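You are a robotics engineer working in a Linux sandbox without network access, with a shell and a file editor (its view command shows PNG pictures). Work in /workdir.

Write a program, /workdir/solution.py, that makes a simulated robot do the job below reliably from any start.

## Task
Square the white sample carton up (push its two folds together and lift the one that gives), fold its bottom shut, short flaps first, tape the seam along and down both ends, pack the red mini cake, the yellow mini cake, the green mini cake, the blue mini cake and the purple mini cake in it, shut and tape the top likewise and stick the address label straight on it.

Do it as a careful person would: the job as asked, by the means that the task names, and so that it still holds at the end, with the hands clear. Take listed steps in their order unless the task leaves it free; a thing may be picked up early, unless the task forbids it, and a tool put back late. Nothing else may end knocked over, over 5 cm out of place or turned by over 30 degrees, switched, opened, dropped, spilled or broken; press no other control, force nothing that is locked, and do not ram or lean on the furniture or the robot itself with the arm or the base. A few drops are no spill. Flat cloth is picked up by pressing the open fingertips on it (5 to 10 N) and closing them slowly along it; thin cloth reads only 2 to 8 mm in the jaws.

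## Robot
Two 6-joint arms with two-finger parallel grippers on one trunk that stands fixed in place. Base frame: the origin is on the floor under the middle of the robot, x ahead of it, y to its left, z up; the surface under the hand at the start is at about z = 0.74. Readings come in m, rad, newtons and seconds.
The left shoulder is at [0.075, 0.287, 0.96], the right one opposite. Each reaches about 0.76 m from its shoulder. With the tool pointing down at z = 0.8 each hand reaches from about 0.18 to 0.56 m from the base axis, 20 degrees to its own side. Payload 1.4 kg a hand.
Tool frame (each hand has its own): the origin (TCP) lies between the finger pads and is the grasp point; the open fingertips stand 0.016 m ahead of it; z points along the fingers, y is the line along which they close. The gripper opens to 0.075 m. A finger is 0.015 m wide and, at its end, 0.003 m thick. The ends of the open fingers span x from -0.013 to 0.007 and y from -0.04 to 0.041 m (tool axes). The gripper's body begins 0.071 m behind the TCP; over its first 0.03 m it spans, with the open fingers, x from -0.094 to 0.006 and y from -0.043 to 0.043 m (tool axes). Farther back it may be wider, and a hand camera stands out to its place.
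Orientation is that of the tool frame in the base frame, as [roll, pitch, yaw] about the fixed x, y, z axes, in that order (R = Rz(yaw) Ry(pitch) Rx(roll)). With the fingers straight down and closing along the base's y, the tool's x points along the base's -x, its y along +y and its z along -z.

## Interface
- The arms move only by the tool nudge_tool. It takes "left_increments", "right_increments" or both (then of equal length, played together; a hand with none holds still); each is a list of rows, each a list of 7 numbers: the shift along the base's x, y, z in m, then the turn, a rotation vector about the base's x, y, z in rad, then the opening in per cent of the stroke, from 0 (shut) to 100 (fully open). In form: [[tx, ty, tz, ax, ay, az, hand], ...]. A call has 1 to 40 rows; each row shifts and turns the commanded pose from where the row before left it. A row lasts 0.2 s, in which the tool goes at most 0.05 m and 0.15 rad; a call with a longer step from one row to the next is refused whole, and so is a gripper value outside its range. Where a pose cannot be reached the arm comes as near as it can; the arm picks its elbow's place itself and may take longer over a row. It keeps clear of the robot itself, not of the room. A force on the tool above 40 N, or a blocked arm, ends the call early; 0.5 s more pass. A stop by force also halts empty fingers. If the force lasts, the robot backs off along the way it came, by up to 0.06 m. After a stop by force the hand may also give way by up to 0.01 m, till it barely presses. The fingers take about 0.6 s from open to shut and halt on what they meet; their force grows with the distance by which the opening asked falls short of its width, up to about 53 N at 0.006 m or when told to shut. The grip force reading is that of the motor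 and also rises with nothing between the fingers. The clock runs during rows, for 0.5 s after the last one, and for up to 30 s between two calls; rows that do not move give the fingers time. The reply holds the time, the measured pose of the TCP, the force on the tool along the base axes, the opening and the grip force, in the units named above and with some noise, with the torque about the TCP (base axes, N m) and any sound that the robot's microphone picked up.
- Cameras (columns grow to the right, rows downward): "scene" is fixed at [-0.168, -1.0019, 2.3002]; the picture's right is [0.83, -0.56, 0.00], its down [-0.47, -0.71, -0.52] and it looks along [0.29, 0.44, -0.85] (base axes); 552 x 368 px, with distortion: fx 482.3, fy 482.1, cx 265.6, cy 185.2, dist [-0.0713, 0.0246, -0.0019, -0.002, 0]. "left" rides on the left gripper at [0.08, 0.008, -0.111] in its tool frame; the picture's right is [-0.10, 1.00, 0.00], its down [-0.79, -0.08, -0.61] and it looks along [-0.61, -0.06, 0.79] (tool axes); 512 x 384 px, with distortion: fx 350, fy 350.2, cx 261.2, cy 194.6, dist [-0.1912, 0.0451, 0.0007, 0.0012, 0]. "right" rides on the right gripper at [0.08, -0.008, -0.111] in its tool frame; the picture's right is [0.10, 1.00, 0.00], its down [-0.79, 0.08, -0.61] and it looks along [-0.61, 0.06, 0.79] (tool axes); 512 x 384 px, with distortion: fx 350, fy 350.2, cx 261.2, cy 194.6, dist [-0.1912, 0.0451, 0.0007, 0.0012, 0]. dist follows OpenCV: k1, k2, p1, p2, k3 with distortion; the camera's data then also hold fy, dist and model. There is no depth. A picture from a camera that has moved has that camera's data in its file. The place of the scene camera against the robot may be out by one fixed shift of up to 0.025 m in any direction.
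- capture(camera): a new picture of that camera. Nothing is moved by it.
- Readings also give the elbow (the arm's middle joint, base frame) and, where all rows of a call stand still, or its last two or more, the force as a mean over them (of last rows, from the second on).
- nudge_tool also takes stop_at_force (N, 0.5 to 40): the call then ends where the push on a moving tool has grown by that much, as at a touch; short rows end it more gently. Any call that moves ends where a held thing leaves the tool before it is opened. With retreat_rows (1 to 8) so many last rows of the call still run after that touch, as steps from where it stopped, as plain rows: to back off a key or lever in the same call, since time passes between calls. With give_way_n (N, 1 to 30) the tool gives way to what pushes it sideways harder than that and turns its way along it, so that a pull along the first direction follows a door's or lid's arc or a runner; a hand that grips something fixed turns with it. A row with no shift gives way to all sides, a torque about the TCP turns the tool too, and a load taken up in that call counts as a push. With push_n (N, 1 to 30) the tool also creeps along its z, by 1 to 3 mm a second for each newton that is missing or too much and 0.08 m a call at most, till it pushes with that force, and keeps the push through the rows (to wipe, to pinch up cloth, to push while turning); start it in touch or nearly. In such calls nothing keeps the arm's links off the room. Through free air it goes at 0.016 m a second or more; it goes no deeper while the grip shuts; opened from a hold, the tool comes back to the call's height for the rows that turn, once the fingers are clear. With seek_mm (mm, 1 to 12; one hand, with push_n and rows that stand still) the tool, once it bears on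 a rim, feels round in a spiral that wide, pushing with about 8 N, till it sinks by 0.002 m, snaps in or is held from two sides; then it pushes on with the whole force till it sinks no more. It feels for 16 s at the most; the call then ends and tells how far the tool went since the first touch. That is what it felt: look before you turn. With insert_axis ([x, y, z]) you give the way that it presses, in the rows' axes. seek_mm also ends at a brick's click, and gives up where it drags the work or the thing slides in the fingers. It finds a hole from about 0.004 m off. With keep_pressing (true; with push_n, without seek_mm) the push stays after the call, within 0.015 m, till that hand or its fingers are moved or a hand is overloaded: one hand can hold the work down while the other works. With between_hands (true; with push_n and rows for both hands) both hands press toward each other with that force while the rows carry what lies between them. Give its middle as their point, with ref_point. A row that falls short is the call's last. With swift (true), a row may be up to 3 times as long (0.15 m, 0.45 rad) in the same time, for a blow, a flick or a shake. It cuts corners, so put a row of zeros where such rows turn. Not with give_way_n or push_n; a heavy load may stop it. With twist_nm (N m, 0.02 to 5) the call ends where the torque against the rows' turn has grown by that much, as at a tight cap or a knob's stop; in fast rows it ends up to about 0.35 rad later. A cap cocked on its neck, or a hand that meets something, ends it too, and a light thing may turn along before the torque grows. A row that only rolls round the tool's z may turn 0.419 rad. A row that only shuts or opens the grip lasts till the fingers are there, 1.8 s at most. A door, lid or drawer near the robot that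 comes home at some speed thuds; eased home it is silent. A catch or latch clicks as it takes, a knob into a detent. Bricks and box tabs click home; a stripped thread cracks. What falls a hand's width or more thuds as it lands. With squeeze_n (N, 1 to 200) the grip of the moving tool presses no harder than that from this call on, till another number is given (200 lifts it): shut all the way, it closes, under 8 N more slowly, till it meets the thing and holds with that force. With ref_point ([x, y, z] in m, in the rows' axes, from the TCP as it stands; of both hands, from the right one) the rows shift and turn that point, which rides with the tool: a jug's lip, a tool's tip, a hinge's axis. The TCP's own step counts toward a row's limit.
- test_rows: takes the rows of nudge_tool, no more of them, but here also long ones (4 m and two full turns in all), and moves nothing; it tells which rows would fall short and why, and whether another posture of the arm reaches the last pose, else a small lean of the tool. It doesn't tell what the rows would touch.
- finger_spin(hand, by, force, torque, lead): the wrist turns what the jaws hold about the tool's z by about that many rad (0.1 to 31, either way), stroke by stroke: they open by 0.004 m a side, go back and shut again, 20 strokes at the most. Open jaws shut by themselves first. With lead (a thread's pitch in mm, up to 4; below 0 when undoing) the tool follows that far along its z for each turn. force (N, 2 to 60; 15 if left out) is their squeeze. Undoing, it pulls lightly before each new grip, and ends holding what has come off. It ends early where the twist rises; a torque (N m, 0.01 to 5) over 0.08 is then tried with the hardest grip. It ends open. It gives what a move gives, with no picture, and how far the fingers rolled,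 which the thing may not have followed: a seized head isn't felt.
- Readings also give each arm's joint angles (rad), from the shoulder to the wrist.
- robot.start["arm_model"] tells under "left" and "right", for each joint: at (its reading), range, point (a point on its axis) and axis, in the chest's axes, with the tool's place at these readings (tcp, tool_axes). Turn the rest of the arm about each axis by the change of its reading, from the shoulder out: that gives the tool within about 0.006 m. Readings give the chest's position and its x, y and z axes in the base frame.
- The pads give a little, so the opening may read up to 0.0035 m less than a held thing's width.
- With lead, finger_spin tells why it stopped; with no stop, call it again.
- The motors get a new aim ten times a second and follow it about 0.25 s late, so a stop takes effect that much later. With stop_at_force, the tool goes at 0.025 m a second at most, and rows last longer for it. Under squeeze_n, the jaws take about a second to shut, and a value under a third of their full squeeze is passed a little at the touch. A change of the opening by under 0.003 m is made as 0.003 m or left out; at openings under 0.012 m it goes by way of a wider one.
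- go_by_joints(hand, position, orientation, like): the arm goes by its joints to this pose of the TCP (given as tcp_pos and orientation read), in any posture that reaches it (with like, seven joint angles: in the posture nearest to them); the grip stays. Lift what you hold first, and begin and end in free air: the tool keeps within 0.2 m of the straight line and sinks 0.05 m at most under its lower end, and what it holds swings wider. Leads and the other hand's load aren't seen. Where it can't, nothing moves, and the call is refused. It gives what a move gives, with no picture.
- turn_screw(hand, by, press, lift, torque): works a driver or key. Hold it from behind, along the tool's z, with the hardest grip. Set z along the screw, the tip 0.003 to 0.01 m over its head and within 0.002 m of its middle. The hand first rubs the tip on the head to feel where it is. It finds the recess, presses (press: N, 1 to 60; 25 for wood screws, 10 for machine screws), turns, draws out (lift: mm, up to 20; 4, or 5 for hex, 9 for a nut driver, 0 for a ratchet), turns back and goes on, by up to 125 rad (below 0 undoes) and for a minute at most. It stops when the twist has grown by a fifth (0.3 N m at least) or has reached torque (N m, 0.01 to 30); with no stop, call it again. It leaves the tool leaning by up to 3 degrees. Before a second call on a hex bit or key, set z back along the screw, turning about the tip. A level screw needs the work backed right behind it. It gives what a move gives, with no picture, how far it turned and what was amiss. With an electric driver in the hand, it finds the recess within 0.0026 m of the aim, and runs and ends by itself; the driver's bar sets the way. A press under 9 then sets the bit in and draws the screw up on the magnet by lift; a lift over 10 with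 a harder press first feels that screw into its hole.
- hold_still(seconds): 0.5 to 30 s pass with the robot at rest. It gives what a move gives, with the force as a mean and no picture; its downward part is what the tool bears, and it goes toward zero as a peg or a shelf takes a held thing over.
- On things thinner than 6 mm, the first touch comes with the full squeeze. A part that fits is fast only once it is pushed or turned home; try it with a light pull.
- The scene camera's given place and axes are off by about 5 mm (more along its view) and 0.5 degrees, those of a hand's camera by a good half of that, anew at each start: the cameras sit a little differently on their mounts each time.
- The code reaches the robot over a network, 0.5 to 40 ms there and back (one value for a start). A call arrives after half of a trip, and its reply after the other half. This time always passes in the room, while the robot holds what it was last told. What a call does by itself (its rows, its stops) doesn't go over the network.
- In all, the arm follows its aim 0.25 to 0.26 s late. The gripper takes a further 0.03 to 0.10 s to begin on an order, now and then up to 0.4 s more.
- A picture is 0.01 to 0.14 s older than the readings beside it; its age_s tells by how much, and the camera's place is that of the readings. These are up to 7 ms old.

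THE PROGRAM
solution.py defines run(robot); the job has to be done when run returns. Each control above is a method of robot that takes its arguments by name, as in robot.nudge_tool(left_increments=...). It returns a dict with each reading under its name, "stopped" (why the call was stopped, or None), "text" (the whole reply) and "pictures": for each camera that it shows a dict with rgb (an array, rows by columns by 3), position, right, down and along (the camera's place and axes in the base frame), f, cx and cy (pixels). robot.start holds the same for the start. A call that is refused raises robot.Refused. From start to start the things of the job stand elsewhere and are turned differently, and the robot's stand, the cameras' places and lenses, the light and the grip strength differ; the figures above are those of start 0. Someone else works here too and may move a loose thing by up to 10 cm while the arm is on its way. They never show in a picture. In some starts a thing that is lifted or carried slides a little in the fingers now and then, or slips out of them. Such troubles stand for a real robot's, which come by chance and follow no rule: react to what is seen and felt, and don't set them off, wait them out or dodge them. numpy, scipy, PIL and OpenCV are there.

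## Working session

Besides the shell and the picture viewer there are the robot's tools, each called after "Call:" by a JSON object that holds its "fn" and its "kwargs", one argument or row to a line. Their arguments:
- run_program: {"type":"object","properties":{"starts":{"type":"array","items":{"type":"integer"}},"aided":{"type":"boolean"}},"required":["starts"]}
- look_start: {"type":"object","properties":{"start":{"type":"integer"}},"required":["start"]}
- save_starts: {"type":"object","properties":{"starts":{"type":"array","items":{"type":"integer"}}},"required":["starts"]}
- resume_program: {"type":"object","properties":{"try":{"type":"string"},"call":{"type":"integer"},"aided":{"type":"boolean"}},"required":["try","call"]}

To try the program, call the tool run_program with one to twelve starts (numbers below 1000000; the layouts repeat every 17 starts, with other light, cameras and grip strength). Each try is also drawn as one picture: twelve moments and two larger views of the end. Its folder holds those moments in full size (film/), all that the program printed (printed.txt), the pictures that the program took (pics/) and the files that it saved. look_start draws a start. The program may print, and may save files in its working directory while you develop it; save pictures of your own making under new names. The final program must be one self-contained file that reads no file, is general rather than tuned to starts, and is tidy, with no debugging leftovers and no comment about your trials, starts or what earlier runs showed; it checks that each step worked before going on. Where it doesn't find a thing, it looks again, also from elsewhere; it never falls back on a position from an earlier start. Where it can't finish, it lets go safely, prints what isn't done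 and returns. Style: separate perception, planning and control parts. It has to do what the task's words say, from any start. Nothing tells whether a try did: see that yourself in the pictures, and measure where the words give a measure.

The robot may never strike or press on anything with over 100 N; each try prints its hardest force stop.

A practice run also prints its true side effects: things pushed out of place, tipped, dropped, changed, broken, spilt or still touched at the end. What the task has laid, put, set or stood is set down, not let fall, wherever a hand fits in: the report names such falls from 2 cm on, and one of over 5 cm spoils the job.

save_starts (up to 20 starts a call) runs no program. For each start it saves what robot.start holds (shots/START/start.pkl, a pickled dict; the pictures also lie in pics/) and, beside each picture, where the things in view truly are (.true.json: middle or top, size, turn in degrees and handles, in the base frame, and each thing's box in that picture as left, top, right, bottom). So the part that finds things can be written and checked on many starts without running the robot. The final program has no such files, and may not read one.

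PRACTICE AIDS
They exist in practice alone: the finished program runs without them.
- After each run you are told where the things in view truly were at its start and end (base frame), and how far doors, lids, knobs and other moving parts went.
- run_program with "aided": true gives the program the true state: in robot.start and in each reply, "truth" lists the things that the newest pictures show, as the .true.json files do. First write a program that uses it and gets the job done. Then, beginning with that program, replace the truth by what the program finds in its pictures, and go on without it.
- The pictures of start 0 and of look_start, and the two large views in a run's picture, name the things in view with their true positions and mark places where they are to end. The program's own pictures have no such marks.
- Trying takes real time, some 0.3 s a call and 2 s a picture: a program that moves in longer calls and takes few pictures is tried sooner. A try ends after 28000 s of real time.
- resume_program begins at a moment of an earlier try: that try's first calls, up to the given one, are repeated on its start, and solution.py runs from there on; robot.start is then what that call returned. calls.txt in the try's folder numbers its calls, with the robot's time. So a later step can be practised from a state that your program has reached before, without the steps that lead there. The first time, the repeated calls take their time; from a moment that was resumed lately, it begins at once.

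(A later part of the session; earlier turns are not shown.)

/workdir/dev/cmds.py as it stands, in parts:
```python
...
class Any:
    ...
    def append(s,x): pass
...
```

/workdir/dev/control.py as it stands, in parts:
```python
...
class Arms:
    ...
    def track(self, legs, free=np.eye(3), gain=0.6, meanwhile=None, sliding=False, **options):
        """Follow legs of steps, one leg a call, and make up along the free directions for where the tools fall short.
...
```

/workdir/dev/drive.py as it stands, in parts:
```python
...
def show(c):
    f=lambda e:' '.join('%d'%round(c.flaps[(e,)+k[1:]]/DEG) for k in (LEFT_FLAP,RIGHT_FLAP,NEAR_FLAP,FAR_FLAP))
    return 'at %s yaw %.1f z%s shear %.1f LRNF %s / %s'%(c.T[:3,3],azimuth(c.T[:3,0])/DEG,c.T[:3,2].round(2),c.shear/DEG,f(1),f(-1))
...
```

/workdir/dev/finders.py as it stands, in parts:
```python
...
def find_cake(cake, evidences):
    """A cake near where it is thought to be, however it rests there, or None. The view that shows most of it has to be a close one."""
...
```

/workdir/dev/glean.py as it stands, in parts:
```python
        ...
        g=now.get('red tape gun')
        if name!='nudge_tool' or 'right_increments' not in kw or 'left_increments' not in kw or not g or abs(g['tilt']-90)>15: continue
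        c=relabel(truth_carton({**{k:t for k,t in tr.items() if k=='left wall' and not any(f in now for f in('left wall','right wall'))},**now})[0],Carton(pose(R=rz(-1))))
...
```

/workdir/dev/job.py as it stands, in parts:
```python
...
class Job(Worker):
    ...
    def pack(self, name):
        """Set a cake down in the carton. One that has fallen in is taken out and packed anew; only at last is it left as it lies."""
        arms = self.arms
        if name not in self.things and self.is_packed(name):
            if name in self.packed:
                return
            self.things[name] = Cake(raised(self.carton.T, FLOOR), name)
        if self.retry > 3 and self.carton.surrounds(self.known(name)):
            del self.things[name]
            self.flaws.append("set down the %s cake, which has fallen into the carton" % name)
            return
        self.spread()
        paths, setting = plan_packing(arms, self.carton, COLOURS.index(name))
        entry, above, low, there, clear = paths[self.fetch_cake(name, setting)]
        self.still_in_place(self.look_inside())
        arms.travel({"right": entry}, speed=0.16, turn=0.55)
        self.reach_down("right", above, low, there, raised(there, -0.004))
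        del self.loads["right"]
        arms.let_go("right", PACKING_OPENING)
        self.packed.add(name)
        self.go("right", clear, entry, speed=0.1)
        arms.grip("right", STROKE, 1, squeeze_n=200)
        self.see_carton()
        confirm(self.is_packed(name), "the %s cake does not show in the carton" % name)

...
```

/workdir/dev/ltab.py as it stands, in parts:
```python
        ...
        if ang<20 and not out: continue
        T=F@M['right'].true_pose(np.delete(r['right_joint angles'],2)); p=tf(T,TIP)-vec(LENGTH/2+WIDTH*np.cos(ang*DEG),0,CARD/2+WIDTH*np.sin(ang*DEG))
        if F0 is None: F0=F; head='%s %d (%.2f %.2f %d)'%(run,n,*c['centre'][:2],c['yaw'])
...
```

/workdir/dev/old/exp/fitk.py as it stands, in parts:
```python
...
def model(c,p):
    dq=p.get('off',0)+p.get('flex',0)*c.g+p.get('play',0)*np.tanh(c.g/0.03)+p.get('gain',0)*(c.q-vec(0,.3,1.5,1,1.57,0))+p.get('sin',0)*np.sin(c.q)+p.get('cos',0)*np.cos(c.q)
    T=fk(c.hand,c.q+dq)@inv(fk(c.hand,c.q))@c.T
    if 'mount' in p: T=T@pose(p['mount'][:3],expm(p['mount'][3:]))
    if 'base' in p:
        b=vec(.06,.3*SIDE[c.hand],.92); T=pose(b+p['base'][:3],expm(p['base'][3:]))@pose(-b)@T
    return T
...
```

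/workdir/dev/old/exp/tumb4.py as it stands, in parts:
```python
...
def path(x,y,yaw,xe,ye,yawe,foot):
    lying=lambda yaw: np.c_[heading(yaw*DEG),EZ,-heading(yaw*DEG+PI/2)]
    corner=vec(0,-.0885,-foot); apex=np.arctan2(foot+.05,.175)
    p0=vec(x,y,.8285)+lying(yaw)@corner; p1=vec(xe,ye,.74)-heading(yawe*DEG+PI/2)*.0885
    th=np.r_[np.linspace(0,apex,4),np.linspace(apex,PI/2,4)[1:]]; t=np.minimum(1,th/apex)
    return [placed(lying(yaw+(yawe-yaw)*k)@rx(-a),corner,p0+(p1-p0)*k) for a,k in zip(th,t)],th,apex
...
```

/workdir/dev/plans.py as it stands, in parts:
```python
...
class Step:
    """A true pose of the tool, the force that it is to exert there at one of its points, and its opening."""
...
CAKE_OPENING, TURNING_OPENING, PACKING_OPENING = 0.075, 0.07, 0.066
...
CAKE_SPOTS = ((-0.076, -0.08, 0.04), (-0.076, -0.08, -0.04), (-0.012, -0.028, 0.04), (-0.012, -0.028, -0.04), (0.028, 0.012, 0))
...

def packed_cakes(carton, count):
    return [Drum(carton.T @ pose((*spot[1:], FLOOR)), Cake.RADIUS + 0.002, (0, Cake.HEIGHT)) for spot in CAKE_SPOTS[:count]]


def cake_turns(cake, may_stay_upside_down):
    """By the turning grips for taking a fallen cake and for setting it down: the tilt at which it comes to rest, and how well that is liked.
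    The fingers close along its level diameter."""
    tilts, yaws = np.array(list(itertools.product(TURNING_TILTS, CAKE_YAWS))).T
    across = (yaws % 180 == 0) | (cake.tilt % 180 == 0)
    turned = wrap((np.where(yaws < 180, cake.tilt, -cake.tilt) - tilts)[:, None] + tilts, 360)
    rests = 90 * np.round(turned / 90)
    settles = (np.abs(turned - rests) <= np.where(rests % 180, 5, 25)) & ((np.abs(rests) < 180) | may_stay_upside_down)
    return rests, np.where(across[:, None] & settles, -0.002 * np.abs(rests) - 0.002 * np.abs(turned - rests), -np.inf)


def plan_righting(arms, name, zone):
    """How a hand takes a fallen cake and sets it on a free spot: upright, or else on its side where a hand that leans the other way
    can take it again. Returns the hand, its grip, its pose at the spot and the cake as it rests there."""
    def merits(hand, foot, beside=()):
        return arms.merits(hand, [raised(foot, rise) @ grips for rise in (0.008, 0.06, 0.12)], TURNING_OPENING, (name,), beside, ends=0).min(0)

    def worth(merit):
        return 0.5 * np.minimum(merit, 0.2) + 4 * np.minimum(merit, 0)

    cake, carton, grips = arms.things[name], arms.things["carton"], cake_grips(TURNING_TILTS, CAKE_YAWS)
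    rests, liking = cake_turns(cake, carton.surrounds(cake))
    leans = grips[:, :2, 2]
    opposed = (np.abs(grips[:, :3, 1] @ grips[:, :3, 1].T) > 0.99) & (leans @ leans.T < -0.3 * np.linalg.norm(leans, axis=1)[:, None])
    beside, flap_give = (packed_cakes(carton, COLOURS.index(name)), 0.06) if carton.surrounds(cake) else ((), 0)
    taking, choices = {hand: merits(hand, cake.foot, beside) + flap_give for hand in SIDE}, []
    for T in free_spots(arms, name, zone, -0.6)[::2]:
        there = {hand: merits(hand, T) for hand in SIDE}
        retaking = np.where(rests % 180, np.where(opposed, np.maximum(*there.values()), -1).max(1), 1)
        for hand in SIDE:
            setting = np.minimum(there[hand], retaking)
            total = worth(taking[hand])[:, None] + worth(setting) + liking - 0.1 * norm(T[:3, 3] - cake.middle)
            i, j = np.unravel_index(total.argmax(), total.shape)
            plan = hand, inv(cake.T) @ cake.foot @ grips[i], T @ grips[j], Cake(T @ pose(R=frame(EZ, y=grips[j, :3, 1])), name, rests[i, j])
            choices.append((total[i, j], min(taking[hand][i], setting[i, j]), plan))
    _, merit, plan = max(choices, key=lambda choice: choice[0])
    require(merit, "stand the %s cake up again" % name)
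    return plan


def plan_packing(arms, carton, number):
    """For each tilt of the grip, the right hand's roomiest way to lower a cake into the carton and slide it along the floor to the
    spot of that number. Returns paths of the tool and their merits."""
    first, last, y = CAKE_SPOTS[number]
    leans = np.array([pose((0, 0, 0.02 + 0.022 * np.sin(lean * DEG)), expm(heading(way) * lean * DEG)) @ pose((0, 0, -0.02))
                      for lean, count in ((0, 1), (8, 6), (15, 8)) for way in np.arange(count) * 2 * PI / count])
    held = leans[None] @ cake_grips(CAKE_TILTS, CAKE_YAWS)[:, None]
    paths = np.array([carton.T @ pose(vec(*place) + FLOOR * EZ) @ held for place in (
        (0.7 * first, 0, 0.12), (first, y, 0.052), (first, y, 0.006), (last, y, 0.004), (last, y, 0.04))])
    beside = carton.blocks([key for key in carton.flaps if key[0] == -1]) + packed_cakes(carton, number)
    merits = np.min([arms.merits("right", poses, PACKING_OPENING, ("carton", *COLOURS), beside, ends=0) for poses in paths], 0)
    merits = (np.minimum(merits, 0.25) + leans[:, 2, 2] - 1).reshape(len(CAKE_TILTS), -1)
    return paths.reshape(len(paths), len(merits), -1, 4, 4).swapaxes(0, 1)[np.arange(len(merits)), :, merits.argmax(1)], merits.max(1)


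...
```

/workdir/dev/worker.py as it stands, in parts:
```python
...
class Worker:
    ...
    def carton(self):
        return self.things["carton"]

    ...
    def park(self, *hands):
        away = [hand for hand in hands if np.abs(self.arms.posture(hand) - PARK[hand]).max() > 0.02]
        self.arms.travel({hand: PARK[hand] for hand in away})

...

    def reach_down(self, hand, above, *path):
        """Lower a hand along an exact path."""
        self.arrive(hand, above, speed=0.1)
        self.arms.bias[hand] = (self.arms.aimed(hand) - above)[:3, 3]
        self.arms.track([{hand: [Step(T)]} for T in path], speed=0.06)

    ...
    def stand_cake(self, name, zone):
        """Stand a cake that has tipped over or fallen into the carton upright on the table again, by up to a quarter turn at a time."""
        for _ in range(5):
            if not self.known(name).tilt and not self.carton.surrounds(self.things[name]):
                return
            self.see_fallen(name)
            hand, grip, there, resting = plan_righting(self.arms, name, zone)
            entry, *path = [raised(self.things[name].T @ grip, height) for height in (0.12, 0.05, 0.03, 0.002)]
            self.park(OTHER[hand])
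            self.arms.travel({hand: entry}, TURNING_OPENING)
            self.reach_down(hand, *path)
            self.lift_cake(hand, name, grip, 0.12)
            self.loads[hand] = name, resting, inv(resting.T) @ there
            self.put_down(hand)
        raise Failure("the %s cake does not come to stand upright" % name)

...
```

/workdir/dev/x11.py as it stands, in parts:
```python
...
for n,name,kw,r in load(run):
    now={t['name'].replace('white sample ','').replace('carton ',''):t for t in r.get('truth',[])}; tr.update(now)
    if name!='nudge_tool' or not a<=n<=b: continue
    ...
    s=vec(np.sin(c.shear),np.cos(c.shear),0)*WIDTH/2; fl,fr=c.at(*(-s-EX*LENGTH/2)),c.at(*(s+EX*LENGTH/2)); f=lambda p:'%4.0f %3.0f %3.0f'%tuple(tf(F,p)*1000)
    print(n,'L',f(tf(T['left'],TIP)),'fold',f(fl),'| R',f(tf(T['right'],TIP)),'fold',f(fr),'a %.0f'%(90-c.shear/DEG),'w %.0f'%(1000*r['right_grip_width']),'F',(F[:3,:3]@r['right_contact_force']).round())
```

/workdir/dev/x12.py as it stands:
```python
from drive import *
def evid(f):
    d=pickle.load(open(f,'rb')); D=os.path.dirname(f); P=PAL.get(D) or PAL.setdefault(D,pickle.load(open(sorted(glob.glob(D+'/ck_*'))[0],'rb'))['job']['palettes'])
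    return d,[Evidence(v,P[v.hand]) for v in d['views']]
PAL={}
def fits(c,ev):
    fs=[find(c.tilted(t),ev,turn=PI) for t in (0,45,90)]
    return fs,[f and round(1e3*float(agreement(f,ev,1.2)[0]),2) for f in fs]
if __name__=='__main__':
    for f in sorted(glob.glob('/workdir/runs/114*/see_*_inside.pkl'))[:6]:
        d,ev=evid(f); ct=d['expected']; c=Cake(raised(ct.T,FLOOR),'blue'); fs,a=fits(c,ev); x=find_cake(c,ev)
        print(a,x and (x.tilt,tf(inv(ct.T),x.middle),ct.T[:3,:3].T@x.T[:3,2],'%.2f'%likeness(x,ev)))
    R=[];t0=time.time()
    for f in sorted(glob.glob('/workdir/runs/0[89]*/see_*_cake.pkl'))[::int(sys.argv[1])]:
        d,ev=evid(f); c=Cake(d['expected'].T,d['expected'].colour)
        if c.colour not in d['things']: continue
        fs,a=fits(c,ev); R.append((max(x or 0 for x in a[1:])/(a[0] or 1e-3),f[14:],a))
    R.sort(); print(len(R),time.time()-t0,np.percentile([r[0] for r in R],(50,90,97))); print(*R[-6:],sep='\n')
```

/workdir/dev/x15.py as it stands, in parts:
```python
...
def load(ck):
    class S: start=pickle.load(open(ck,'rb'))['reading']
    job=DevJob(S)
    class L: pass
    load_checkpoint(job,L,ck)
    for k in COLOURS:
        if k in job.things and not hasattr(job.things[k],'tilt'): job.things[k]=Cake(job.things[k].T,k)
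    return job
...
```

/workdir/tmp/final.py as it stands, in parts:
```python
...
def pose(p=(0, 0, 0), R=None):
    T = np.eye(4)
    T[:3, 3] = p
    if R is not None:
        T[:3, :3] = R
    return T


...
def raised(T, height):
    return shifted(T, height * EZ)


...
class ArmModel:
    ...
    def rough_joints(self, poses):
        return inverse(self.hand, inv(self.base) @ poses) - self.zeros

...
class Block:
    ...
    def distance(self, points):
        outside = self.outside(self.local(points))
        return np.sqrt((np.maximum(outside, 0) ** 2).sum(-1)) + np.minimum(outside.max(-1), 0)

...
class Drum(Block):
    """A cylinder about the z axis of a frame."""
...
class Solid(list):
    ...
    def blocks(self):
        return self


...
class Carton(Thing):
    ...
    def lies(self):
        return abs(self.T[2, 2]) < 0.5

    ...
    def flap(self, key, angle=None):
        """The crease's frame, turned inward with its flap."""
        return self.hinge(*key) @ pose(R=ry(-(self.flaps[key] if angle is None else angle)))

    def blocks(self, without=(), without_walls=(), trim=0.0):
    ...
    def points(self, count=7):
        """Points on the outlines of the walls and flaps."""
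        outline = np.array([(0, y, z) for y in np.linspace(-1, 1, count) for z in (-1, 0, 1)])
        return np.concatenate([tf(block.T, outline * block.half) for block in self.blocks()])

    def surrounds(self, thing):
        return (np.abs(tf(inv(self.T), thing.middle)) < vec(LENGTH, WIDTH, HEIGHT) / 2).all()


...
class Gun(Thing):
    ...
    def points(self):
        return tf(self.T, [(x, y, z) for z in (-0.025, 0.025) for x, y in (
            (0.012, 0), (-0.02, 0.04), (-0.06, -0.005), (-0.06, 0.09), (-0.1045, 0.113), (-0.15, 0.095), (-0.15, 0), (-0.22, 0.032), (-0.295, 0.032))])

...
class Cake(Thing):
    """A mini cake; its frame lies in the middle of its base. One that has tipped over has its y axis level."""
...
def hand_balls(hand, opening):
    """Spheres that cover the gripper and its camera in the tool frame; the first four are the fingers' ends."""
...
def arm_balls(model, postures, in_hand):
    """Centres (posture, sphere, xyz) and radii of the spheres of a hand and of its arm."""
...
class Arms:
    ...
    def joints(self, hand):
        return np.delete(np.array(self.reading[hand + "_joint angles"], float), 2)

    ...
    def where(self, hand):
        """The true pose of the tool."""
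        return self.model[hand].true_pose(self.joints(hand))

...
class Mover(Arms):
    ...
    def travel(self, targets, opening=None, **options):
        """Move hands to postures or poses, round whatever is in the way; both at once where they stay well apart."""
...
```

```bash
cd /workdir/dev; cat > x21.py <<'E'
from x12 import *
from x15 import load
import rec
def case(run,ck,ns):
    D='/workdir/runs/%d_start5007/'%run
    job=load(D+'ck_%03d_blue.pkl'%ck); arms=job.arms; ct=job.carton
    E=[e for n in ns for e in evid(D+'see_%d_inside.pkl'%n)[1]]
    cake=job.things['blue']=find_cake(Cake(raised(ct.T,FLOOR),'blue'),E)
    R=rec.load(str(run)+'_start5007') if 0 else None
    return job,cake,E
CASES=((116,113,(119,122,125)),(117,113,(119,122,125)),(117,161,(164,167,170)),(117,195,(198,201,204)),(117,243,(246,249,252)))
if __name__=='__main__':
  for run,ck,ns in CASES:
    job,cake,E=case(run,ck,ns); arms=job.arms; ct=job.carton
    L=rec.load(run); x=L[ns[-1]-100][3]
    print(run,ck,'cake',cake.tilt,tf(inv(ct.T),cake.middle),ct.T[:3,:3].T@cake.T[:3,2],'true',[(tf(inv(ct.T),t['centre']).round(3).tolist(),t.get('tilt')) for t in x.get('truth',[]) if t['name']=='mini cake'])
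    hand,grip,there,rest=plan_righting(arms,'blue',ct.points()); T=cake.T@grip; Tc=inv(ct.T)@T
    print('   ',hand,'z',Tc[:3,2],'y',Tc[:3,1],'x',Tc[:3,0],'rests',rest.tilt,rest.middle)
    for rise in (.008,.06,.12):
        P=raised(T,rise); q=arms.model[hand].rough_joints(P[None]); C,r=arm_balls(arms.model[hand],q,hand_balls(hand,TURNING_OPENING))
        D=np.array([b.distance(C[0])-r for b in ct.blocks()])
        print('    ',rise,'%.2f'%arms.merits(hand,P,TURNING_OPENING,('blue',),packed_cakes(ct,3),ends=0),[(tf(inv(ct.T),ct.blocks()[k].T[:3,3]).round(2).tolist(),int(D[k].argmin())-len(r),round(D[k].min()*1000)) for k in range(len(D)) if D[k].min()<.006])
E
./py x21.py; cat rec.py | head -40
```

```text
116 113 cake -135.0 [-0.008 -0.056 -0.018] [ 0.183 -0.683 -0.707] true [([-0.077, 0.049, -0.025], 0), ([-0.08, -0.036, -0.025], 0), ([-0.011, 0.042, -0.027], 5), ([-0.006, -0.053, -0.02], 142)]
    right z [-0.089  0.33  -0.94 ] y [-0.966 -0.259 -0.   ] x [ 0.243 -0.908 -0.342] rests -90.0 [ 0.445 -0.5    0.767]
     0.008 -0.07 [([0.0, -0.09, -0.0], -32, -7), ([-0.0, -0.1, 0.09], -14, -5)]
     0.06 0.02 [([-0.0, -0.1, 0.09], -13, 2)]
     0.12 0.36 []
117 113 cake -180.0 [-0.006 -0.054 -0.025] [-0.  0. -1.] true [([-0.077, 0.049, -0.025], 0), ([-0.08, -0.036, -0.025], 0), ([-0.011, 0.042, -0.027], 5), ([-0.006, -0.053, -0.02], 142), ([-0.102, 0.203, -0.032], 0)]
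    right z [-0.74   0.198 -0.643] y [-0.259 -0.966  0.   ] x [ 0.621 -0.166 -0.766] rests -90.0 [ 0.42  -0.525  0.767]
     0.008 -0.08 [([0.12, 0.0, 0.0], -11, -11), ([0.12, -0.0, 0.09], -10, -35), ([0.0, -0.09, -0.0], -34, -10), ([-0.0, -0.1, 0.09], -25, -17)]
     0.06 -0.08 [([0.12, 0.0, 0.0], -11, -6), ([0.12, -0.0, 0.09], -10, -16), ([0.0, -0.09, -0.0], -36, -9), ([-0.0, -0.1, 0.09], -32, -15)]
     0.12 -0.08 [([0.12, -0.0, 0.09], -12, -8)]
117 161 cake -180.0 [-0.008 -0.052 -0.025] [-0. -0. -1.] true [([-0.076, 0.05, -0.025], 0), ([-0.077, -0.037, -0.025], 0), ([-0.008, 0.043, -0.028], 0), ([-0.003, -0.053, -0.02], 142), ([-0.121, 0.199, -0.032], 0)]
    right z [ 0.123 -0.123 -0.985] y [-0.707 -0.707  0.   ] x [ 0.696 -0.696  0.174] rests -180.0 [ 0.395 -0.425  0.76 ]
     0.008 0.00 [([0.0, -0.09, 0.0], -32, 0), ([0.0, -0.1, 0.09], -32, 3)]
     0.06 0.02 [([0.0, -0.09, 0.0], -36, 2), ([0.0, -0.1, 0.09], -36, 3)]
     0.12 0.19 []
117 195 cake -180.0 [-0.003 -0.049 -0.025] [-0. -0. -1.] true [([-0.076, 0.053, -0.025], 0), ([-0.08, -0.036, -0.025], 0), ([-0.007, 0.043, -0.028], 0), ([-0.003, -0.053, -0.02], 144), ([-0.135, 0.207, -0.032], 0)]
    right z [ 0.087 -0.15  -0.985] y [-0.866 -0.5    0.   ] x [ 0.492 -0.853  0.174] rests -180.0 [ 0.37 -0.45  0.76]
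     0.008 -0.02 [([-0.0, -0.1, 0.09], -11, -2)]
     0.06 0.10 []
     0.12 0.24 []
117 243 cake -180.0 [-0.008 -0.056 -0.025] [-0.  0. -1.] true [([-0.09, 0.056, -0.025], 0), ([-0.091, -0.034, -0.025], 0), ([-0.008, 0.049, -0.028], 0), ([-0.01, -0.054, -0.028], 180)]
    right z [ 0.     0.342 -0.94 ] y [-1.  0. -0.] x [-0.    -0.94  -0.342] rests -180.0 [ 0.37 -0.05  0.76]
     0.008 -0.03 [([0.0, -0.09, 0.0], -32, 4), ([0.0, -0.1, 0.09], -14, -3)]
     0.06 0.04 [([0.0, -0.1, 0.09], -13, 4)]
     0.12 0.17 []
import pickle, numpy as np, os
class Rec:
    """dev wrapper: records all calls"""
    def __init__(s,robot):
        s.r=robot; s.start=robot.start; s.Refused=robot.Refused; s.n=0
        s.f=open('rec.pkl','wb'); s.dump('start',{},robot.start)
    def dump(s,name,kw,r):
        pickle.dump((s.n,name,kw,r),s.f); s.f.flush()
    def __getattr__(s,name):
        def f(**kw):
            s.n+=1
            r=getattr(s.r,name)(**kw); s.dump(name,kw,r); return r
        return f
def rundir(run):
    import glob
    run=str(run); a,_,b=run.partition('_')
    return sorted(glob.glob(f'/workdir/runs/{int(a):03d}_'+(f'start{b}' if b else '*')))[0]
def load(run):
    out=[]
    with open(rundir(run)+'/rec.pkl','rb') as f:
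        while True:
            try: out.append(pickle.load(f))
            except (EOFError,pickle.UnpicklingError): break
    return out
```

```bash
cd /workdir; cd dev; cat > x22.py <<'E'
from x21 import *
L=rec.load(117)
for n in list(range(171,181))+list(range(205,214))+list(range(253,262)):
    _,name,kw,r=L[n-100]
    T={t['name'].replace('white sample ','').replace('carton ',''):t for t in r.get('truth',[])}
    print(n,name,len(kw.get('right_increments',[])),np.array(r['right_tcp_pos']),np.array(r['right_contact_force']).round(0),'w %.3f'%r['right_grip_width'],np.array(r['right_joint angles']).round(2),T.get('inside',{}).get('top') or T.get('inside',{}).get('centre'),T.get('carton',{}).get('yaw'),[T[k]['now'] for k in ('left top flap','back top flap') if k in T])
E
./py x22.py; ls /workdir/runs/117_start5007/film
```

```text
171 nudge_tool 0 [ 0.366 -0.165  1.034] [-4. -1. -2.] w 0.073 [0.21 0.03 0.   1.64 1.19 1.41 1.22] [0.452, -0.221, 0.748] -59.0 [-0.4, -27.9]
172 nudge_tool 10 [ 0.406 -0.244  0.907] [3. 2. 1.] w 0.073 [0.43 0.52 0.   1.58 1.39 2.37 2.05] [0.452, -0.221, 0.748] -59.0 [-0.4, -27.9]
173 nudge_tool 4 [ 0.412 -0.235  0.856] [-1.  1.  9.] w 0.073 [0.44 0.59 0.   1.68 1.18 2.37 2.05] [0.452, -0.221, 0.748] -59.0 [13.2, -27.9]
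174 nudge_tool 1 [ 0.412 -0.236  0.835] [-0.  1.  6.] w 0.072 [0.44 0.64 0.   1.69 1.14 2.37 2.05] [0.452, -0.223, 0.748] -59.0 [23.6, -27.9]
175 nudge_tool 1 [ 0.411 -0.241  0.832] [-2. -2.  6.] w 0.073 [0.44 0.64 0.   1.7  1.13 2.4  2.05] [0.451, -0.23, 0.748] -60.0 [24.2, -27.9]
176 nudge_tool 1 [ 0.411 -0.241  0.832] [4. 2. 6.] w 0.073 [0.44 0.64 0.   1.7  1.13 2.4  2.05] [0.451, -0.23, 0.748] -60.0 [24.3, -27.9]
177 nudge_tool 2 [ 0.411 -0.247  0.822] [ 6.  1. 13.] w 0.073 [0.42 0.61 0.   1.8  1.   2.4  2.04] [0.44, -0.228, 0.748] -61.0 [35.8, -27.9]
178 nudge_tool 3 [ 0.413 -0.244  0.818] [ 3. -5. 29.] w 0.070 [0.44 0.61 0.   1.84 0.93 2.44 2.  ] [0.44, -0.227, 0.754] -61.0 [39.3, -27.9]
179 nudge_tool 2 [ 0.404 -0.245  0.827] [ 1. -1.  6.] w 0.070 [0.44 0.62 0.   1.77 1.08 2.41 2.  ] [0.437, -0.229, 0.748] -61.0 [31.9, -27.9]
Traceback (most recent call last):
  File "/workdir/dev/x22.py", line 6, in <module>
    print(n,name,len(kw.get('right_increments',[])),np.array(r['right_tcp_pos']),np.array(r['right_contact_force']).round(0),'w %.3f'%r['right_grip_width'],np.array(r['right_joint angles']).round(2),T.get('inside',{}).get('top') or T.get('inside',{}).get('centre'),T.get('carton',{}).get('yaw'),[T[k]['now'] for k in ('left top flap','back top flap') if k in T])
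                                                             ~^^^^^^^^^^^^^^^^^
KeyError: 'right_tcp_pos'
00_846s.png
01_891s.png
02_891s.png
03_897s.png
04_948s.png
05_969s.png
06_969s.png
07_1012s.png
08_1066s.png
09_1088s.png
10_1088s.png
11_1088s.png
```

```bash
cd /workdir/dev; cat > x22.py <<'E'
from x21 import *
L=rec.load(117); job=load('/workdir/runs/117_start5007/ck_161_blue.pkl'); arms=job.arms; ct=job.carton
for n in (172,173,174):
    _,name,kw,r=L[n-100]; q=np.delete(r['right_joint angles'],2); arms.reading=r; q=arms.joints('right')
    C,rad=arm_balls(arms.model['right'],q,hand_balls('right',.07)); b=ct.blocks()
    print(n,tf(inv(ct.T),arms.where('right')[:3,3]))
    if n==174:
        for k in range(len(rad)): print(k-len(rad),tf(inv(ct.T),C[0,k]),rad[k])
print(show(ct),tf(inv(ct.T),tf(ct.flap(LEFT_FLAP),vec(0,0,FLAP))))
E
./py x22.py
```

```text
172 [-0.006 -0.052  0.107]
173 [-0.009 -0.044  0.056]
174 [-0.009 -0.044  0.035]
-39 [-0.014 -0.079  0.031] 0.005
-38 [ 0.015 -0.016  0.033] 0.005
-37 [-0.023 -0.076  0.043] 0.009
-36 [ 0.006 -0.012  0.045] 0.009
-35 [-0.034 -0.072  0.06 ] 0.014
-34 [-0.004 -0.007  0.062] 0.014
-33 [-0.056 -0.069  0.078] 0.015
-32 [-0.021  0.007  0.08 ] 0.015
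-31 [-0.04  -0.078  0.098] 0.015
-30 [-0.005 -0.001  0.1  ] 0.015
-29 [-0.034 -0.081  0.126] 0.013
-28 [ 0.001 -0.005  0.128] 0.013
-27 [-0.072 -0.046  0.106] 0.02
-26 [-0.061 -0.022  0.106] 0.02
-25 [-0.049  0.003  0.107] 0.02
-24 [-0.053 -0.056  0.129] 0.02
-23 [-0.041 -0.032  0.13 ] 0.02
-22 [-0.03  -0.007  0.131] 0.02
-21 [-0.033 -0.066  0.153] 0.02
-20 [-0.022 -0.041  0.153] 0.02
-19 [-0.011 -0.017  0.154] 0.02
-18 [-0.066 -0.021  0.155] 0.038
-17 [-0.085 -0.013  0.174] 0.038
-16 [-0.104 -0.005  0.192] 0.038
-15 [-0.084 -0.011  0.114] 0.008
-14 [-0.098 -0.007  0.1  ] 0.008
-13 [-0.111 -0.002  0.085] 0.008
-12 [-0.124  0.002  0.071] 0.008
-11 [-0.138  0.007  0.057] 0.018
-10 [-0.087  0.054  0.163] 0.04
-9 [-0.09   0.033  0.208] 0.036
-8 [-0.093  0.013  0.253] 0.042
-7 [-0.097 -0.02   0.285] 0.042
-6 [-0.101 -0.053  0.317] 0.042
-5 [-0.105 -0.087  0.349] 0.042
-4 [-0.109 -0.12   0.381] 0.042
-3 [-0.118 -0.204  0.378] 0.048
-2 [-0.121 -0.244  0.326] 0.048
-1 [-0.125 -0.284  0.273] 0.048
at [ 0.449 -0.22   0.792] yaw -59.0 z[0. 0. 1.] shear -1.3 LRNF 0 2 -23 -27 / 90 90 90 90 [-0.122  0.     0.133]
```

View /workdir/runs/117_start5007/film/05_969s.png

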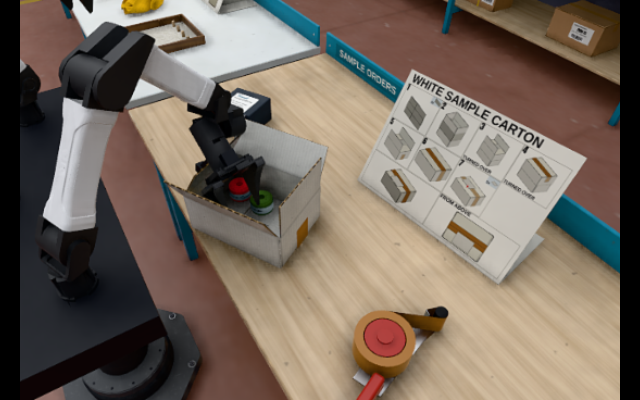

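```bash
cd /workdir/dev; grep -n "MASS" things.py; cat > x23.py <<'E'
import rec,glob,numpy as np,os,sys
np.set_printoptions(precision=1,suppress=True,linewidth=200)
for D in sorted(glob.glob('/workdir/runs/096_*')+glob.glob('/workdir/runs/089_*')+glob.glob('/workdir/runs/11[26]_*')):
    if not os.path.exists(D+'/rec.pkl'): continue
    b=os.path.basename(D); L=rec.load(b[:3]+'_'+b[9:]); out=[]; cur=None
    for n,name,kw,r in L:
        if name!='nudge_tool': continue
        if kw.get('squeeze_n')==3: hand='right' if kw.get('right_increments') else 'left'; cur=[]; out.append(cur)
        if cur is not None:
            rows=kw.get(hand+'_increments')
            if rows and rows[-1][6]>1: cur=None; continue
            cur.append((1000*r[hand+'_grip_width'],r[hand+'_grip_force']))
    print(b,' | '.join('%.1f %+.1f F%.1f'%(c[0][0],min(x[0] for x in c)-c[0][0],np.median([x[1] for x in c])) for c in out))
E
timeout 500 ./py x23.py; sed -n 440,458p /workdir/runs/111_start5007/calls.txt | cut -c1-260; cut -c1-250 /workdir/runs/112_start5007/printed.txt | head -40
```

```text
240:    MASS, CENTRE, MIDDLE = 0.42, vec(-0.125, 0.045, 0), vec(-0.1415, 0.0505, 0)
277:    MASS, CENTRE, THICKNESS = 0.015, MIDDLE, 0.03
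089_start324 53.2 +0.0 F6.9 | 54.0 +0.0 F5.9 | 53.6 +0.0 F3.4 | 53.6 +0.0 F3.6 | 53.6 +0.0 F6.7 | 54.0 +0.0 F7.0 | 53.0 +0.0 F2.2 | 54.0 +0.0 F6.4 | 53.6 +0.0 F2.8 | 54.0 +0.0 F5.6
089_start325 52.4 +0.0 F5.9 | 53.2 +0.0 F4.2 | 53.0 +0.0 F6.4 | 53.2 +0.0 F6.8 | 53.0 +0.0 F6.7 | 53.0 +0.0 F6.5 | 54.3 +0.0 F2.2
089_start326 53.5 +0.0 F6.7 | 53.5 +0.0 F6.6 | 53.1 +0.0 F6.6 | 54.1 +0.0 F7.0 | 53.8 +0.0 F7.0 | 53.8 +0.0 F6.2 | 53.8 +0.0 F7.0 | 54.1 +0.0 F6.2
089_start327 52.9 +0.0 F6.4 | 52.6 +0.0 F6.9 | 53.6 -0.5 F2.7 | 53.9 -0.3 F4.5 | 53.9 -0.7 F3.2 | 52.8 -0.2 F5.5 | 52.5 +0.0 F6.9 | 54.0 +0.0 F7.5 | 52.5 +0.0 F7.1
089_start328 54.4 +0.0 F1.9 | 54.4 +0.0 F2.1 | 52.7 -0.2 F5.3 | 53.6 +0.0 F7.0 | 53.6 +0.0 F5.3 | 52.5 +0.0 F5.9 | 54.1 +0.0 F6.9 | 52.5 +0.0 F6.3 | 52.5 +0.0 F6.0
089_start330 54.4 +0.0 F1.9 | 54.0 +0.0 F6.5 | 54.0 +0.0 F6.8 | 52.5 +0.0 F5.3 | 53.8 +0.0 F5.9 | 54.4 -0.2 F3.5 | 52.7 +0.0 F6.0 | 53.8 +0.0 F6.5 | 53.6 -1.1 F4.1
089_start331 53.9 +0.0 F7.5 | 53.0 +0.0 F6.8 | 52.6 +0.0 F6.7 | 53.6 +0.0 F5.2 | 53.1 +0.0 F3.6 | 53.8 +0.0 F7.3 | 53.0 +0.0 F7.0 | 53.9 +0.0 F7.3
089_start332 52.8 +0.0 F6.0 | 53.6 -1.2 F4.7 | 53.6 +0.0 F4.6 | 54.0 +0.0 F6.3 | 53.6 +0.0 F2.2 | 54.0 -0.4 F5.4
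089_start334 53.2 +0.0 F7.0 | 53.9 +0.0 F7.5 | 53.7 +0.0 F6.6 | 53.0 +0.0 F6.7 | 52.6 +0.0 F5.6 | 53.5 +0.0 F7.1 | 53.7 -0.9 F3.1 | 53.9 +0.0 F5.5
089_start335 54.0 +0.0 F6.4 | 54.0 +0.0 F6.2 | 54.0 +0.0 F6.4 | 54.0 +0.0 F6.5 | 53.0 +0.0 F2.6 | 52.5 +0.0 F5.3 | 54.0 +0.0 F6.3 | 54.2 +0.0 F6.0 | 52.7 +0.0 F6.2 | 54.0 +0.0 F6.3 | 54.0 +0.0 F6.4 | 53.0 +0.0 F5.7
089_start336 53.3 +0.0 F6.8 | 54.0 +0.0 F6.3 | 52.5 +0.0 F6.6 | 53.8 +0.0 F6.2 | 54.0 +0.0 F6.0 | 53.3 +0.0 F4.0 | 53.3 +0.0 F1.8 | 54.0 +0.0 F6.7 | 53.6 +0.0 F6.7 | 53.6 +0.0 F2.7
089_start337 52.9 +0.0 F6.6 | 52.5 +0.0 F6.7 | 54.1 +0.0 F7.1 | 53.9 +0.0 F7.2 | 53.1 +0.0 F3.5 | 54.0 +0.0 F6.5 | 52.6 +0.0 F6.2 | 53.9 +0.0 F5.3
096_start354 52.6 +0.0 F6.9 | 52.6 +0.0 F6.4 | 54.0 +0.0 F7.7 | 53.8 +0.0 F7.5 | 53.2 +0.0 F3.3 | 53.8 +0.0 F6.8 | 52.6 +0.0 F6.0 | 54.0 +0.0 F6.4
096_start355 53.3 +0.0 F6.2 | 53.3 +0.0 F6.6 | 53.9 +0.0 F6.8 | 52.7 +0.0 F6.3 | 53.3 +0.0 F3.4 | 52.4 +0.0 F5.5
096_start356 52.9 +0.0 F6.4 | 53.6 +0.0 F6.5 | 53.3 +0.0 F5.9 | 54.0 +0.0 F6.8 | 52.5 +0.0 F5.5 | 52.5 +0.0 F5.8 | 52.5 +0.0 F5.5 | 53.6 -0.3 F4.2
096_start357 53.8 +0.0 F6.9 | 52.6 +0.0 F5.8 | 53.6 -1.0 F4.9 | 54.4 +0.0 F2.1 | 54.2 +0.0 F5.5 | 53.3 +0.0 F6.2 | 53.6 -0.7 F3.8 | 54.0 -0.4 F5.2 | 53.6 -0.3 F4.1
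096_start358 53.3 +0.0 F3.2 | 53.3 +0.0 F6.7 | 54.0 +0.0 F2.5 | 53.3 +0.0 F6.9 | 53.3 +0.0 F7.0 | 54.0 +0.0 F6.9 | 52.9 +0.0 F6.7 | 54.0 +0.0 F6.4 | 54.0 +0.0 F6.2 | 52.9 +0.0 F7.0
096_start360 53.5 +0.0 F6.7 | 53.3 +0.0 F6.8 | 53.8 +0.0 F6.9 | 52.6 +0.0 F6.6 | 53.5 +0.0 F4.6 | 53.3 +0.0 F6.6 | 54.4 +0.0 F1.9 | 52.6 +0.0 F5.8
096_start361 52.8 +0.0 F6.7 | 52.8 +0.0 F6.4 | 53.6 -0.8 F5.8 | 54.0 +0.0 F5.5 | 53.2 +0.0 F3.3 | 54.4 +0.0 F2.1 | 52.4 +0.0 F6.2 | 54.0 +0.0 F6.3 | 52.4 +0.0 F6.7
096_start363 54.5 +0.0 F2.3 | 52.5 +0.0 F6.3 | 52.5 +0.0 F6.2 | 53.9 +0.0 F7.5 | 53.6 +0.0 F7.2 | 53.6 +0.0 F4.9 | 53.9 +0.0 F7.2
096_start365 53.8 +0.0 F7.6 | 53.2 +0.0 F2.3 | 53.1 +0.0 F2.5 | 53.5 +0.0 F7.1 | 53.8 +0.0 F7.6 | 53.9 +0.0 F6.3 | 53.0 +0.0 F6.7 | 54.0 +0.0 F6.2
096_start366 53.0 +0.0 F5.8 | 53.0 +0.0 F5.7 | 53.0 +0.0 F6.2 | 53.8 +0.0 F6.5 | 53.4 +0.0 F1.7 | 53.8 +0.0 F6.7
096_start367 53.8 +0.0 F6.3 | 54.1 +0.0 F6.5 | 52.5 +0.0 F5.5 | 53.6 +0.0 F4.4 | 53.3 +0.0 F5.8 | 53.3 +0.0 F6.1 | 53.0 -0.2 F3.9
096_start370 53.2 +0.0 F6.4 | 53.8 +0.0 F6.5 | 52.4 +0.0 F6.2 | 53.5 +0.0 F6.7 | 54.3 -0.3 F2.3 | 53.8 +0.0 F6.7 | 54.0 +0.0 F6.7 | 53.2 +0.0 F2.7 | 53.8 +0.0 F6.8 | 53.5 +0.0 F6.8
116_start5007 55.5 -55.5 F22.6 | 52.9 +0.0 F5.7
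440 820.9 s capture
441 820.9 s capture
442 829.0 s nudge_tool
443 832.0 s nudge_tool
444 833.0 s hold_still
445 833.0 s capture
446 834.4 s nudge_tool
447 835.3 s nudge_tool
448 836.0 s nudge_tool
449 836.8 s nudge_tool
450 840.3 s nudge_tool
451 841.8 s nudge_tool
452 844.9 s nudge_tool
453 845.9 s hold_still
454 845.9 s capture
455 852.6 s nudge_tool
456 853.5 s nudge_tool
457 854.2 s nudge_tool
458 855.3 s nudge_tool
stopped in row 24 (right hand): the held thing left the tool; the commanded pose is now the measured one 0.0248 [0.4347, -0.209, 0.9372] [3.11, 0.02, -1.857] [0.318, 0.562, 0.0, 1.269, 1.325, 1.538, -0.967] thud
{'name': 'white sample carton', 'centre': [0.519, -0.164, 0.792], 'size': [0.24, 0.101, 0.004], 'yaw': -58.0, 'tilt': 90, 'foot_top_z': [0.742, 0.843]}
{'name': 'mini cake', 'centre': [0.442, -0.12, 0.767], 'size': [0.055, 0.055, 0.04], 'yaw': 14.0, 'tilt': 0, 'foot_top_z': [0.747, 0.787]}
{'name': 'mini cake', 'centre': [0.369, -0.164, 0.767], 'size': [0.055, 0.055, 0.04], 'yaw': 155.0, 'tilt': 0, 'foot_top_z': [0.747, 0.787]}
{'name': 'mini cake', 'centre': [0.474, -0.178, 0.765], 'size': [0.055, 0.055, 0.04], 'yaw': -148.0, 'tilt': 5, 'foot_top_z': [0.743, 0.788]}
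{'name': 'mini cake', 'centre': [0.394, -0.235, 0.764], 'size': [0.055, 0.055, 0.04], 'yaw': -155.0, 'tilt': 180, 'foot_top_z': [0.743, 0.784]}
{'name': 'mini cake', 'centre': [0.557, -0.014, 0.76], 'size': [0.055, 0.055, 0.04], 'yaw': 79.0, 'tilt': 0, 'foot_top_z': [0.74, 0.78]}
{'name': 'white sample carton back top flap', 'centre': [0.355, -0.268, 0.881], 'handles': [[0.341, -0.276, 0.912]], 'moves': 'turns', 'axis': [-0.53, 0.85, 0.0], 'pivot': [0.372, -0.257, 0.843], 'now': -28.2, 'shut_open': [90.0, 0.0]}
{'name': 'white sample carton left top flap', 'centre': [0.38, -0.107, 0.882], 'handles': [[0.38, -0.107, 0.917]], 'moves': 'turns', 'axis': [0.84, 0.53, 0.0], 'pivot': [0.38, -0.107, 0.839], 'now': -0.4, 'shut_open': [90.0, 0.0]}
{'name': 'white sample carton front top flap', 'centre': [0.536, -0.153, 0.881], 'handles': [[0.55, -0.145, 0.912]], 'moves': 'turns', 'axis': [0.53, -0.85, 0.0], 'pivot': [0.519, -0.164, 0.843], 'now': -27.9, 'shut_open': [90.0, 0.0]}
{'name': 'white sample carton right top flap', 'centre': [0.511, -0.313, 0.882], 'handles': [[0.511, -0.313, 0.917]], 'moves': 'turns', 'axis': [-0.84, -0.53, 0.0], 'pivot': [0.511, -0.313, 0.839], 'now': -0.0, 'shut_open': [90.0, 0.0]}
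```

```bash
cd /workdir/dev; cat ed.py; grep -n "def follow" -A40 control.py | head -70; cat > /tmp/e8.py <<'E'
import sys; sys.path.insert(0,'/workdir/dev')
def rep(f,a,b):
    p='/workdir/dev/'+f; s=open(p).read(); assert s.count(a)==1,(f,a,s.count(a)); open(p,'w').write(s.replace(a,b))
rep('plans.py','''def packed_cakes(carton, count):
    return [Drum(carton.T @ pose((*spot[1:], FLOOR)), Cake.RADIUS + 0.002, (0, Cake.HEIGHT)) for spot in CAKE_SPOTS[:count]]


def cake_turns(cake, may_stay_upside_down):
''','''def inside_blocks(carton, count):
    """What a hand in the open carton has beside it: the walls, the top flaps and that many packed cakes."""
    cakes = [Drum(carton.T @ pose((*spot[1:], FLOOR)), Cake.RADIUS + 0.002, (0, Cake.HEIGHT)) for spot in CAKE_SPOTS[:count]]
    return carton.blocks([key for key in carton.flaps if key[0] == -1]) + cakes


def cake_turns(cake, as_it_lies):
''')
rep('plans.py','''    settles = (np.abs(turned - rests) <= np.where(rests % 180, 5, 25)) & ((np.abs(rests) < 180) | may_stay_upside_down)
    return rests, np.where(across[:, None] & settles, -0.002''','''    settles = (np.abs(turned - rests) <= np.where(rests % 180, 5, 25)) & (np.abs(rests) < 180)
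    allowed = across[:, None] & (tilts[:, None] == tilts if as_it_lies else settles)
    return rests, np.where(allowed, -0.002''')
rep('plans.py','''    can take it again. Returns the hand, its grip, its pose at the spot and the cake as it rests there."""
    def merits(hand, foot, beside=()):
        return arms.merits(hand, [raised(foot, rise) @ grips for rise in (0.008, 0.06, 0.12)], TURNING_OPENING, (name,), beside, ends=0).min(0)
''','''    can take it again; out of the carton, as it lies. Returns the hand, its grip, its pose at the spot and the cake as it rests there."""
    def merits(hand, foot, inside=False):
        poses = [raised(foot, rise) @ grips for rise in np.linspace(0.008, 0.12, 7 if inside else 3)]
        without, touched = (("carton", name), inside_blocks(carton, COLOURS.index(name))) if inside else ((name,), ())
        return arms.merits(hand, poses, TURNING_OPENING, without, touched, ends=0).min(0)
''')
rep('plans.py','''    beside, flap_give = (packed_cakes(carton, COLOURS.index(name)), 0.06) if carton.surrounds(cake) else ((), 0)
    taking, choices = {hand: merits(hand, cake.foot, beside) + flap_give for hand in SIDE}, []
''','''    taking, choices = {hand: merits(hand, cake.foot, carton.surrounds(cake)) for hand in SIDE}, []
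''')
rep('plans.py','''    beside = carton.blocks([key for key in carton.flaps if key[0] == -1]) + packed_cakes(carton, number)
''','''    beside = inside_blocks(carton, number)
''')
rep('worker.py','''    def reach_down(self, hand, above, *path):''','''    def reach_down(self, hand, above, *path, **options):''')
rep('worker.py','''        self.arms.track([{hand: [Step(T)]} for T in path], speed=0.06)''','''        self.arms.track([{hand: [Step(T)]} for T in path], speed=0.06, **options)''')
rep('worker.py','''            entry, *path = [raised(self.things[name].T @ grip, height) for height in (0.12, 0.05, 0.03, 0.002)]
            self.park(OTHER[hand])
            self.arms.travel({hand: entry}, TURNING_OPENING)
            self.reach_down(hand, *path)
''','''            path = [raised(self.things[name].T @ grip, height) for height in (0.12, 0.085, 0.055, 0.03, 0.002)]
            self.park(OTHER[hand])
            self.arms.travel({hand: path[0]}, TURNING_OPENING)
            self.reach_down(hand, *path, stop_at_force=20)
''')
rep('job.py','''        if self.retry > 3 and self.carton.surrounds''','''        if self.retry > 2 and self.carton.surrounds''')
E
./py /tmp/e8.py; sed -i "s/('blue',),packed_cakes(ct,3)/('blue','carton'),inside_blocks(ct,3)/" x21.py; ./py x21.py 2>&1 | cut -c1-200 | sed 's/true.*//'
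```

```text
"""dev helper: replace whole functions/methods by name"""
import re
def put(path,new,name=None,after=None):
    s=open(path).read(); new=new.strip('\n')+'\n'
    ind=re.match(r' *',new)[0]; own=re.search(r'(?:def|class) (\w+)',new)[1]
    def span(n):
        m=re.search(r'^%s(?:def|class) %s\b'%(ind,n),s,re.M); assert m,n
        e=re.compile(r'\n\n+(?= {0,%d}\S)|\n*\Z'%len(ind)).search(s,m.end()); return m.start(),e.start()+1
    if after: a=b=span(after)[1]; new=('\n' if ind else '\n\n')+new
    else: a,b=span(name or own)
    open(path,'w').write(s[:a]+new+s[b:])
def cut(path,name):
    s=open(path).read(); m=re.search(r'^( *)(?:def|class) %s\b'%name,s,re.M)
    e=re.compile(r'\n\n+(?= {0,%d}\S)|\n*\Z'%len(m[1])).search(s,m.end()); open(path,'w').write(s[:m.start()]+s[e.end():])
def sub(path,a,b,n=1):
    s=open(path).read(); assert s.count(a)>=1 and (n==0 or s.count(a)==n),(s.count(a),a); open(path,'w').write(s.replace(a,b))
111:    def follow(self, paths, speed=0.12, turn=0.5, rest=0, **options):
112-        """Lead each hand through its poses or steps, all hands in step, at up to speed (m/s) and turn (rad/s)."""
113-        count = max(map(len, paths.values()))
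114-        paths = {hand: [self.goal[hand]] + [s if isinstance(s, Step) else Step(s) for s in list(path) + [path[-1]] * (count - len(path))]
115-                 for hand, path in paths.items()}
116-        seconds = np.full(count, 1e-6)
117-        for hand, path in paths.items():
118-            for k, (a, b) in enumerate(zip(path, path[1:])):
119-                b.T, b.opening = self.within_reach(hand, b.T, b.at), a.opening if b.opening is None else b.opening
120-                d, sent = difference(a.T, b.T), difference(self.command_for(hand, a), self.command_for(hand, b))
121-                seconds[k] = max(seconds[k], norm(d[:3]) / speed, norm(d[3:]) / turn, norm(sent[:3]) / 0.21, norm(sent[3:]) / 0.64,
122-                                 norm(b.wrench[:3] - a.wrench[:3]) / 15, abs(b.opening - a.opening) / 0.125)
123-        clock = np.r_[0, np.cumsum(seconds)]
124-        rows = int(np.ceil(clock[-1] / 0.2))
125-        places = np.interp(np.r_[np.arange(1, rows + 1) / rows, [1] * rest] * clock[-1], clock, np.arange(count + 1))
126-        return self.play({hand: [path[k].toward(path[k + 1], place - k) for place in places for k in [min(int(place), count - 1)]]
127-                          for hand, path in paths.items()}, **options)
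128-
129-    def go(self, hand, *path, **options):
130-        return self.follow({hand: path}, **options)
131-
132-    def postures_along(self, hand, postures, count=40):
133-        """Evenly spaced postures from the present one through the given ones."""
134-        postures = [self.model[hand].joints_for(self.aimed(hand))] + list(postures)
135-        knots = np.r_[0, np.cumsum([np.abs(b - a).max() + 1e-9 for a, b in zip(postures, postures[1:])])]
136-        return np.array([np.interp(np.linspace(0, knots[-1], count + 1)[1:], knots, joint) for joint in np.transpose(postures)]).T
137-
138-    def swing(self, routes, opening=None, speed=0.21, turn=0.64):
139-        """Move by the joints through lists of postures, both hands at once."""
140-        paths = {}
141-        for hand, postures in routes.items():
142-            along, self.bias[hand] = self.postures_along(hand, postures), np.zeros(3)
143-            start, end = self.goal[hand].opening, (opening or {}).get(hand, self.goal[hand].opening)
144-            paths[hand] = [Step(self.model[hand].true_pose(q), opening=width) for q, width in zip(along, np.linspace(start, end, len(along)))]
145-        return self.follow(paths, speed, turn)
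146-
147-    def jump(self, hand, q, goal=None):
148-        """A quick move through free air to joint readings. After it the commanded pose is known for sure."""
149-        T = forward(hand, q)
150-        reply = self.robot.go_by_joints(hand=hand, position=T[:3, 3].tolist(), like=np.insert(q, 2, 0).tolist(),
151-                                        orientation=Rotation.from_matrix(T[:3, :3]).as_euler("xyz").tolist())
116 113 cake -135.0 [-0.008 -0.056 -0.018] [ 0.183 -0.683 -0.707] 
Traceback (most recent call last):
  File "/workdir/dev/x21.py", line 17, in <module>
    hand,grip,there,rest=plan_righting(arms,'blue',ct.points()); T=cake.T@grip; Tc=inv(ct.T)@T
                         ~~~~~~~~~~~~~^^^^^^^^^^^^^^^^^^^^^^^^^
  File "/workdir/dev/plans.py", line 411, in plan_righting
    require(merit, "stand the %s cake up again" % name)
    ~~~~~~~^^^^^^^^^^^^^^^^^^^^^^^^^^^^^^^^^^^^^^^^^^^^
  File "/workdir/dev/search.py", line 13, in require
    raise Cramped("there is no room or reach to %s" % what)
geometry.Cramped: there is no room or reach to stand the blue cake up again
```

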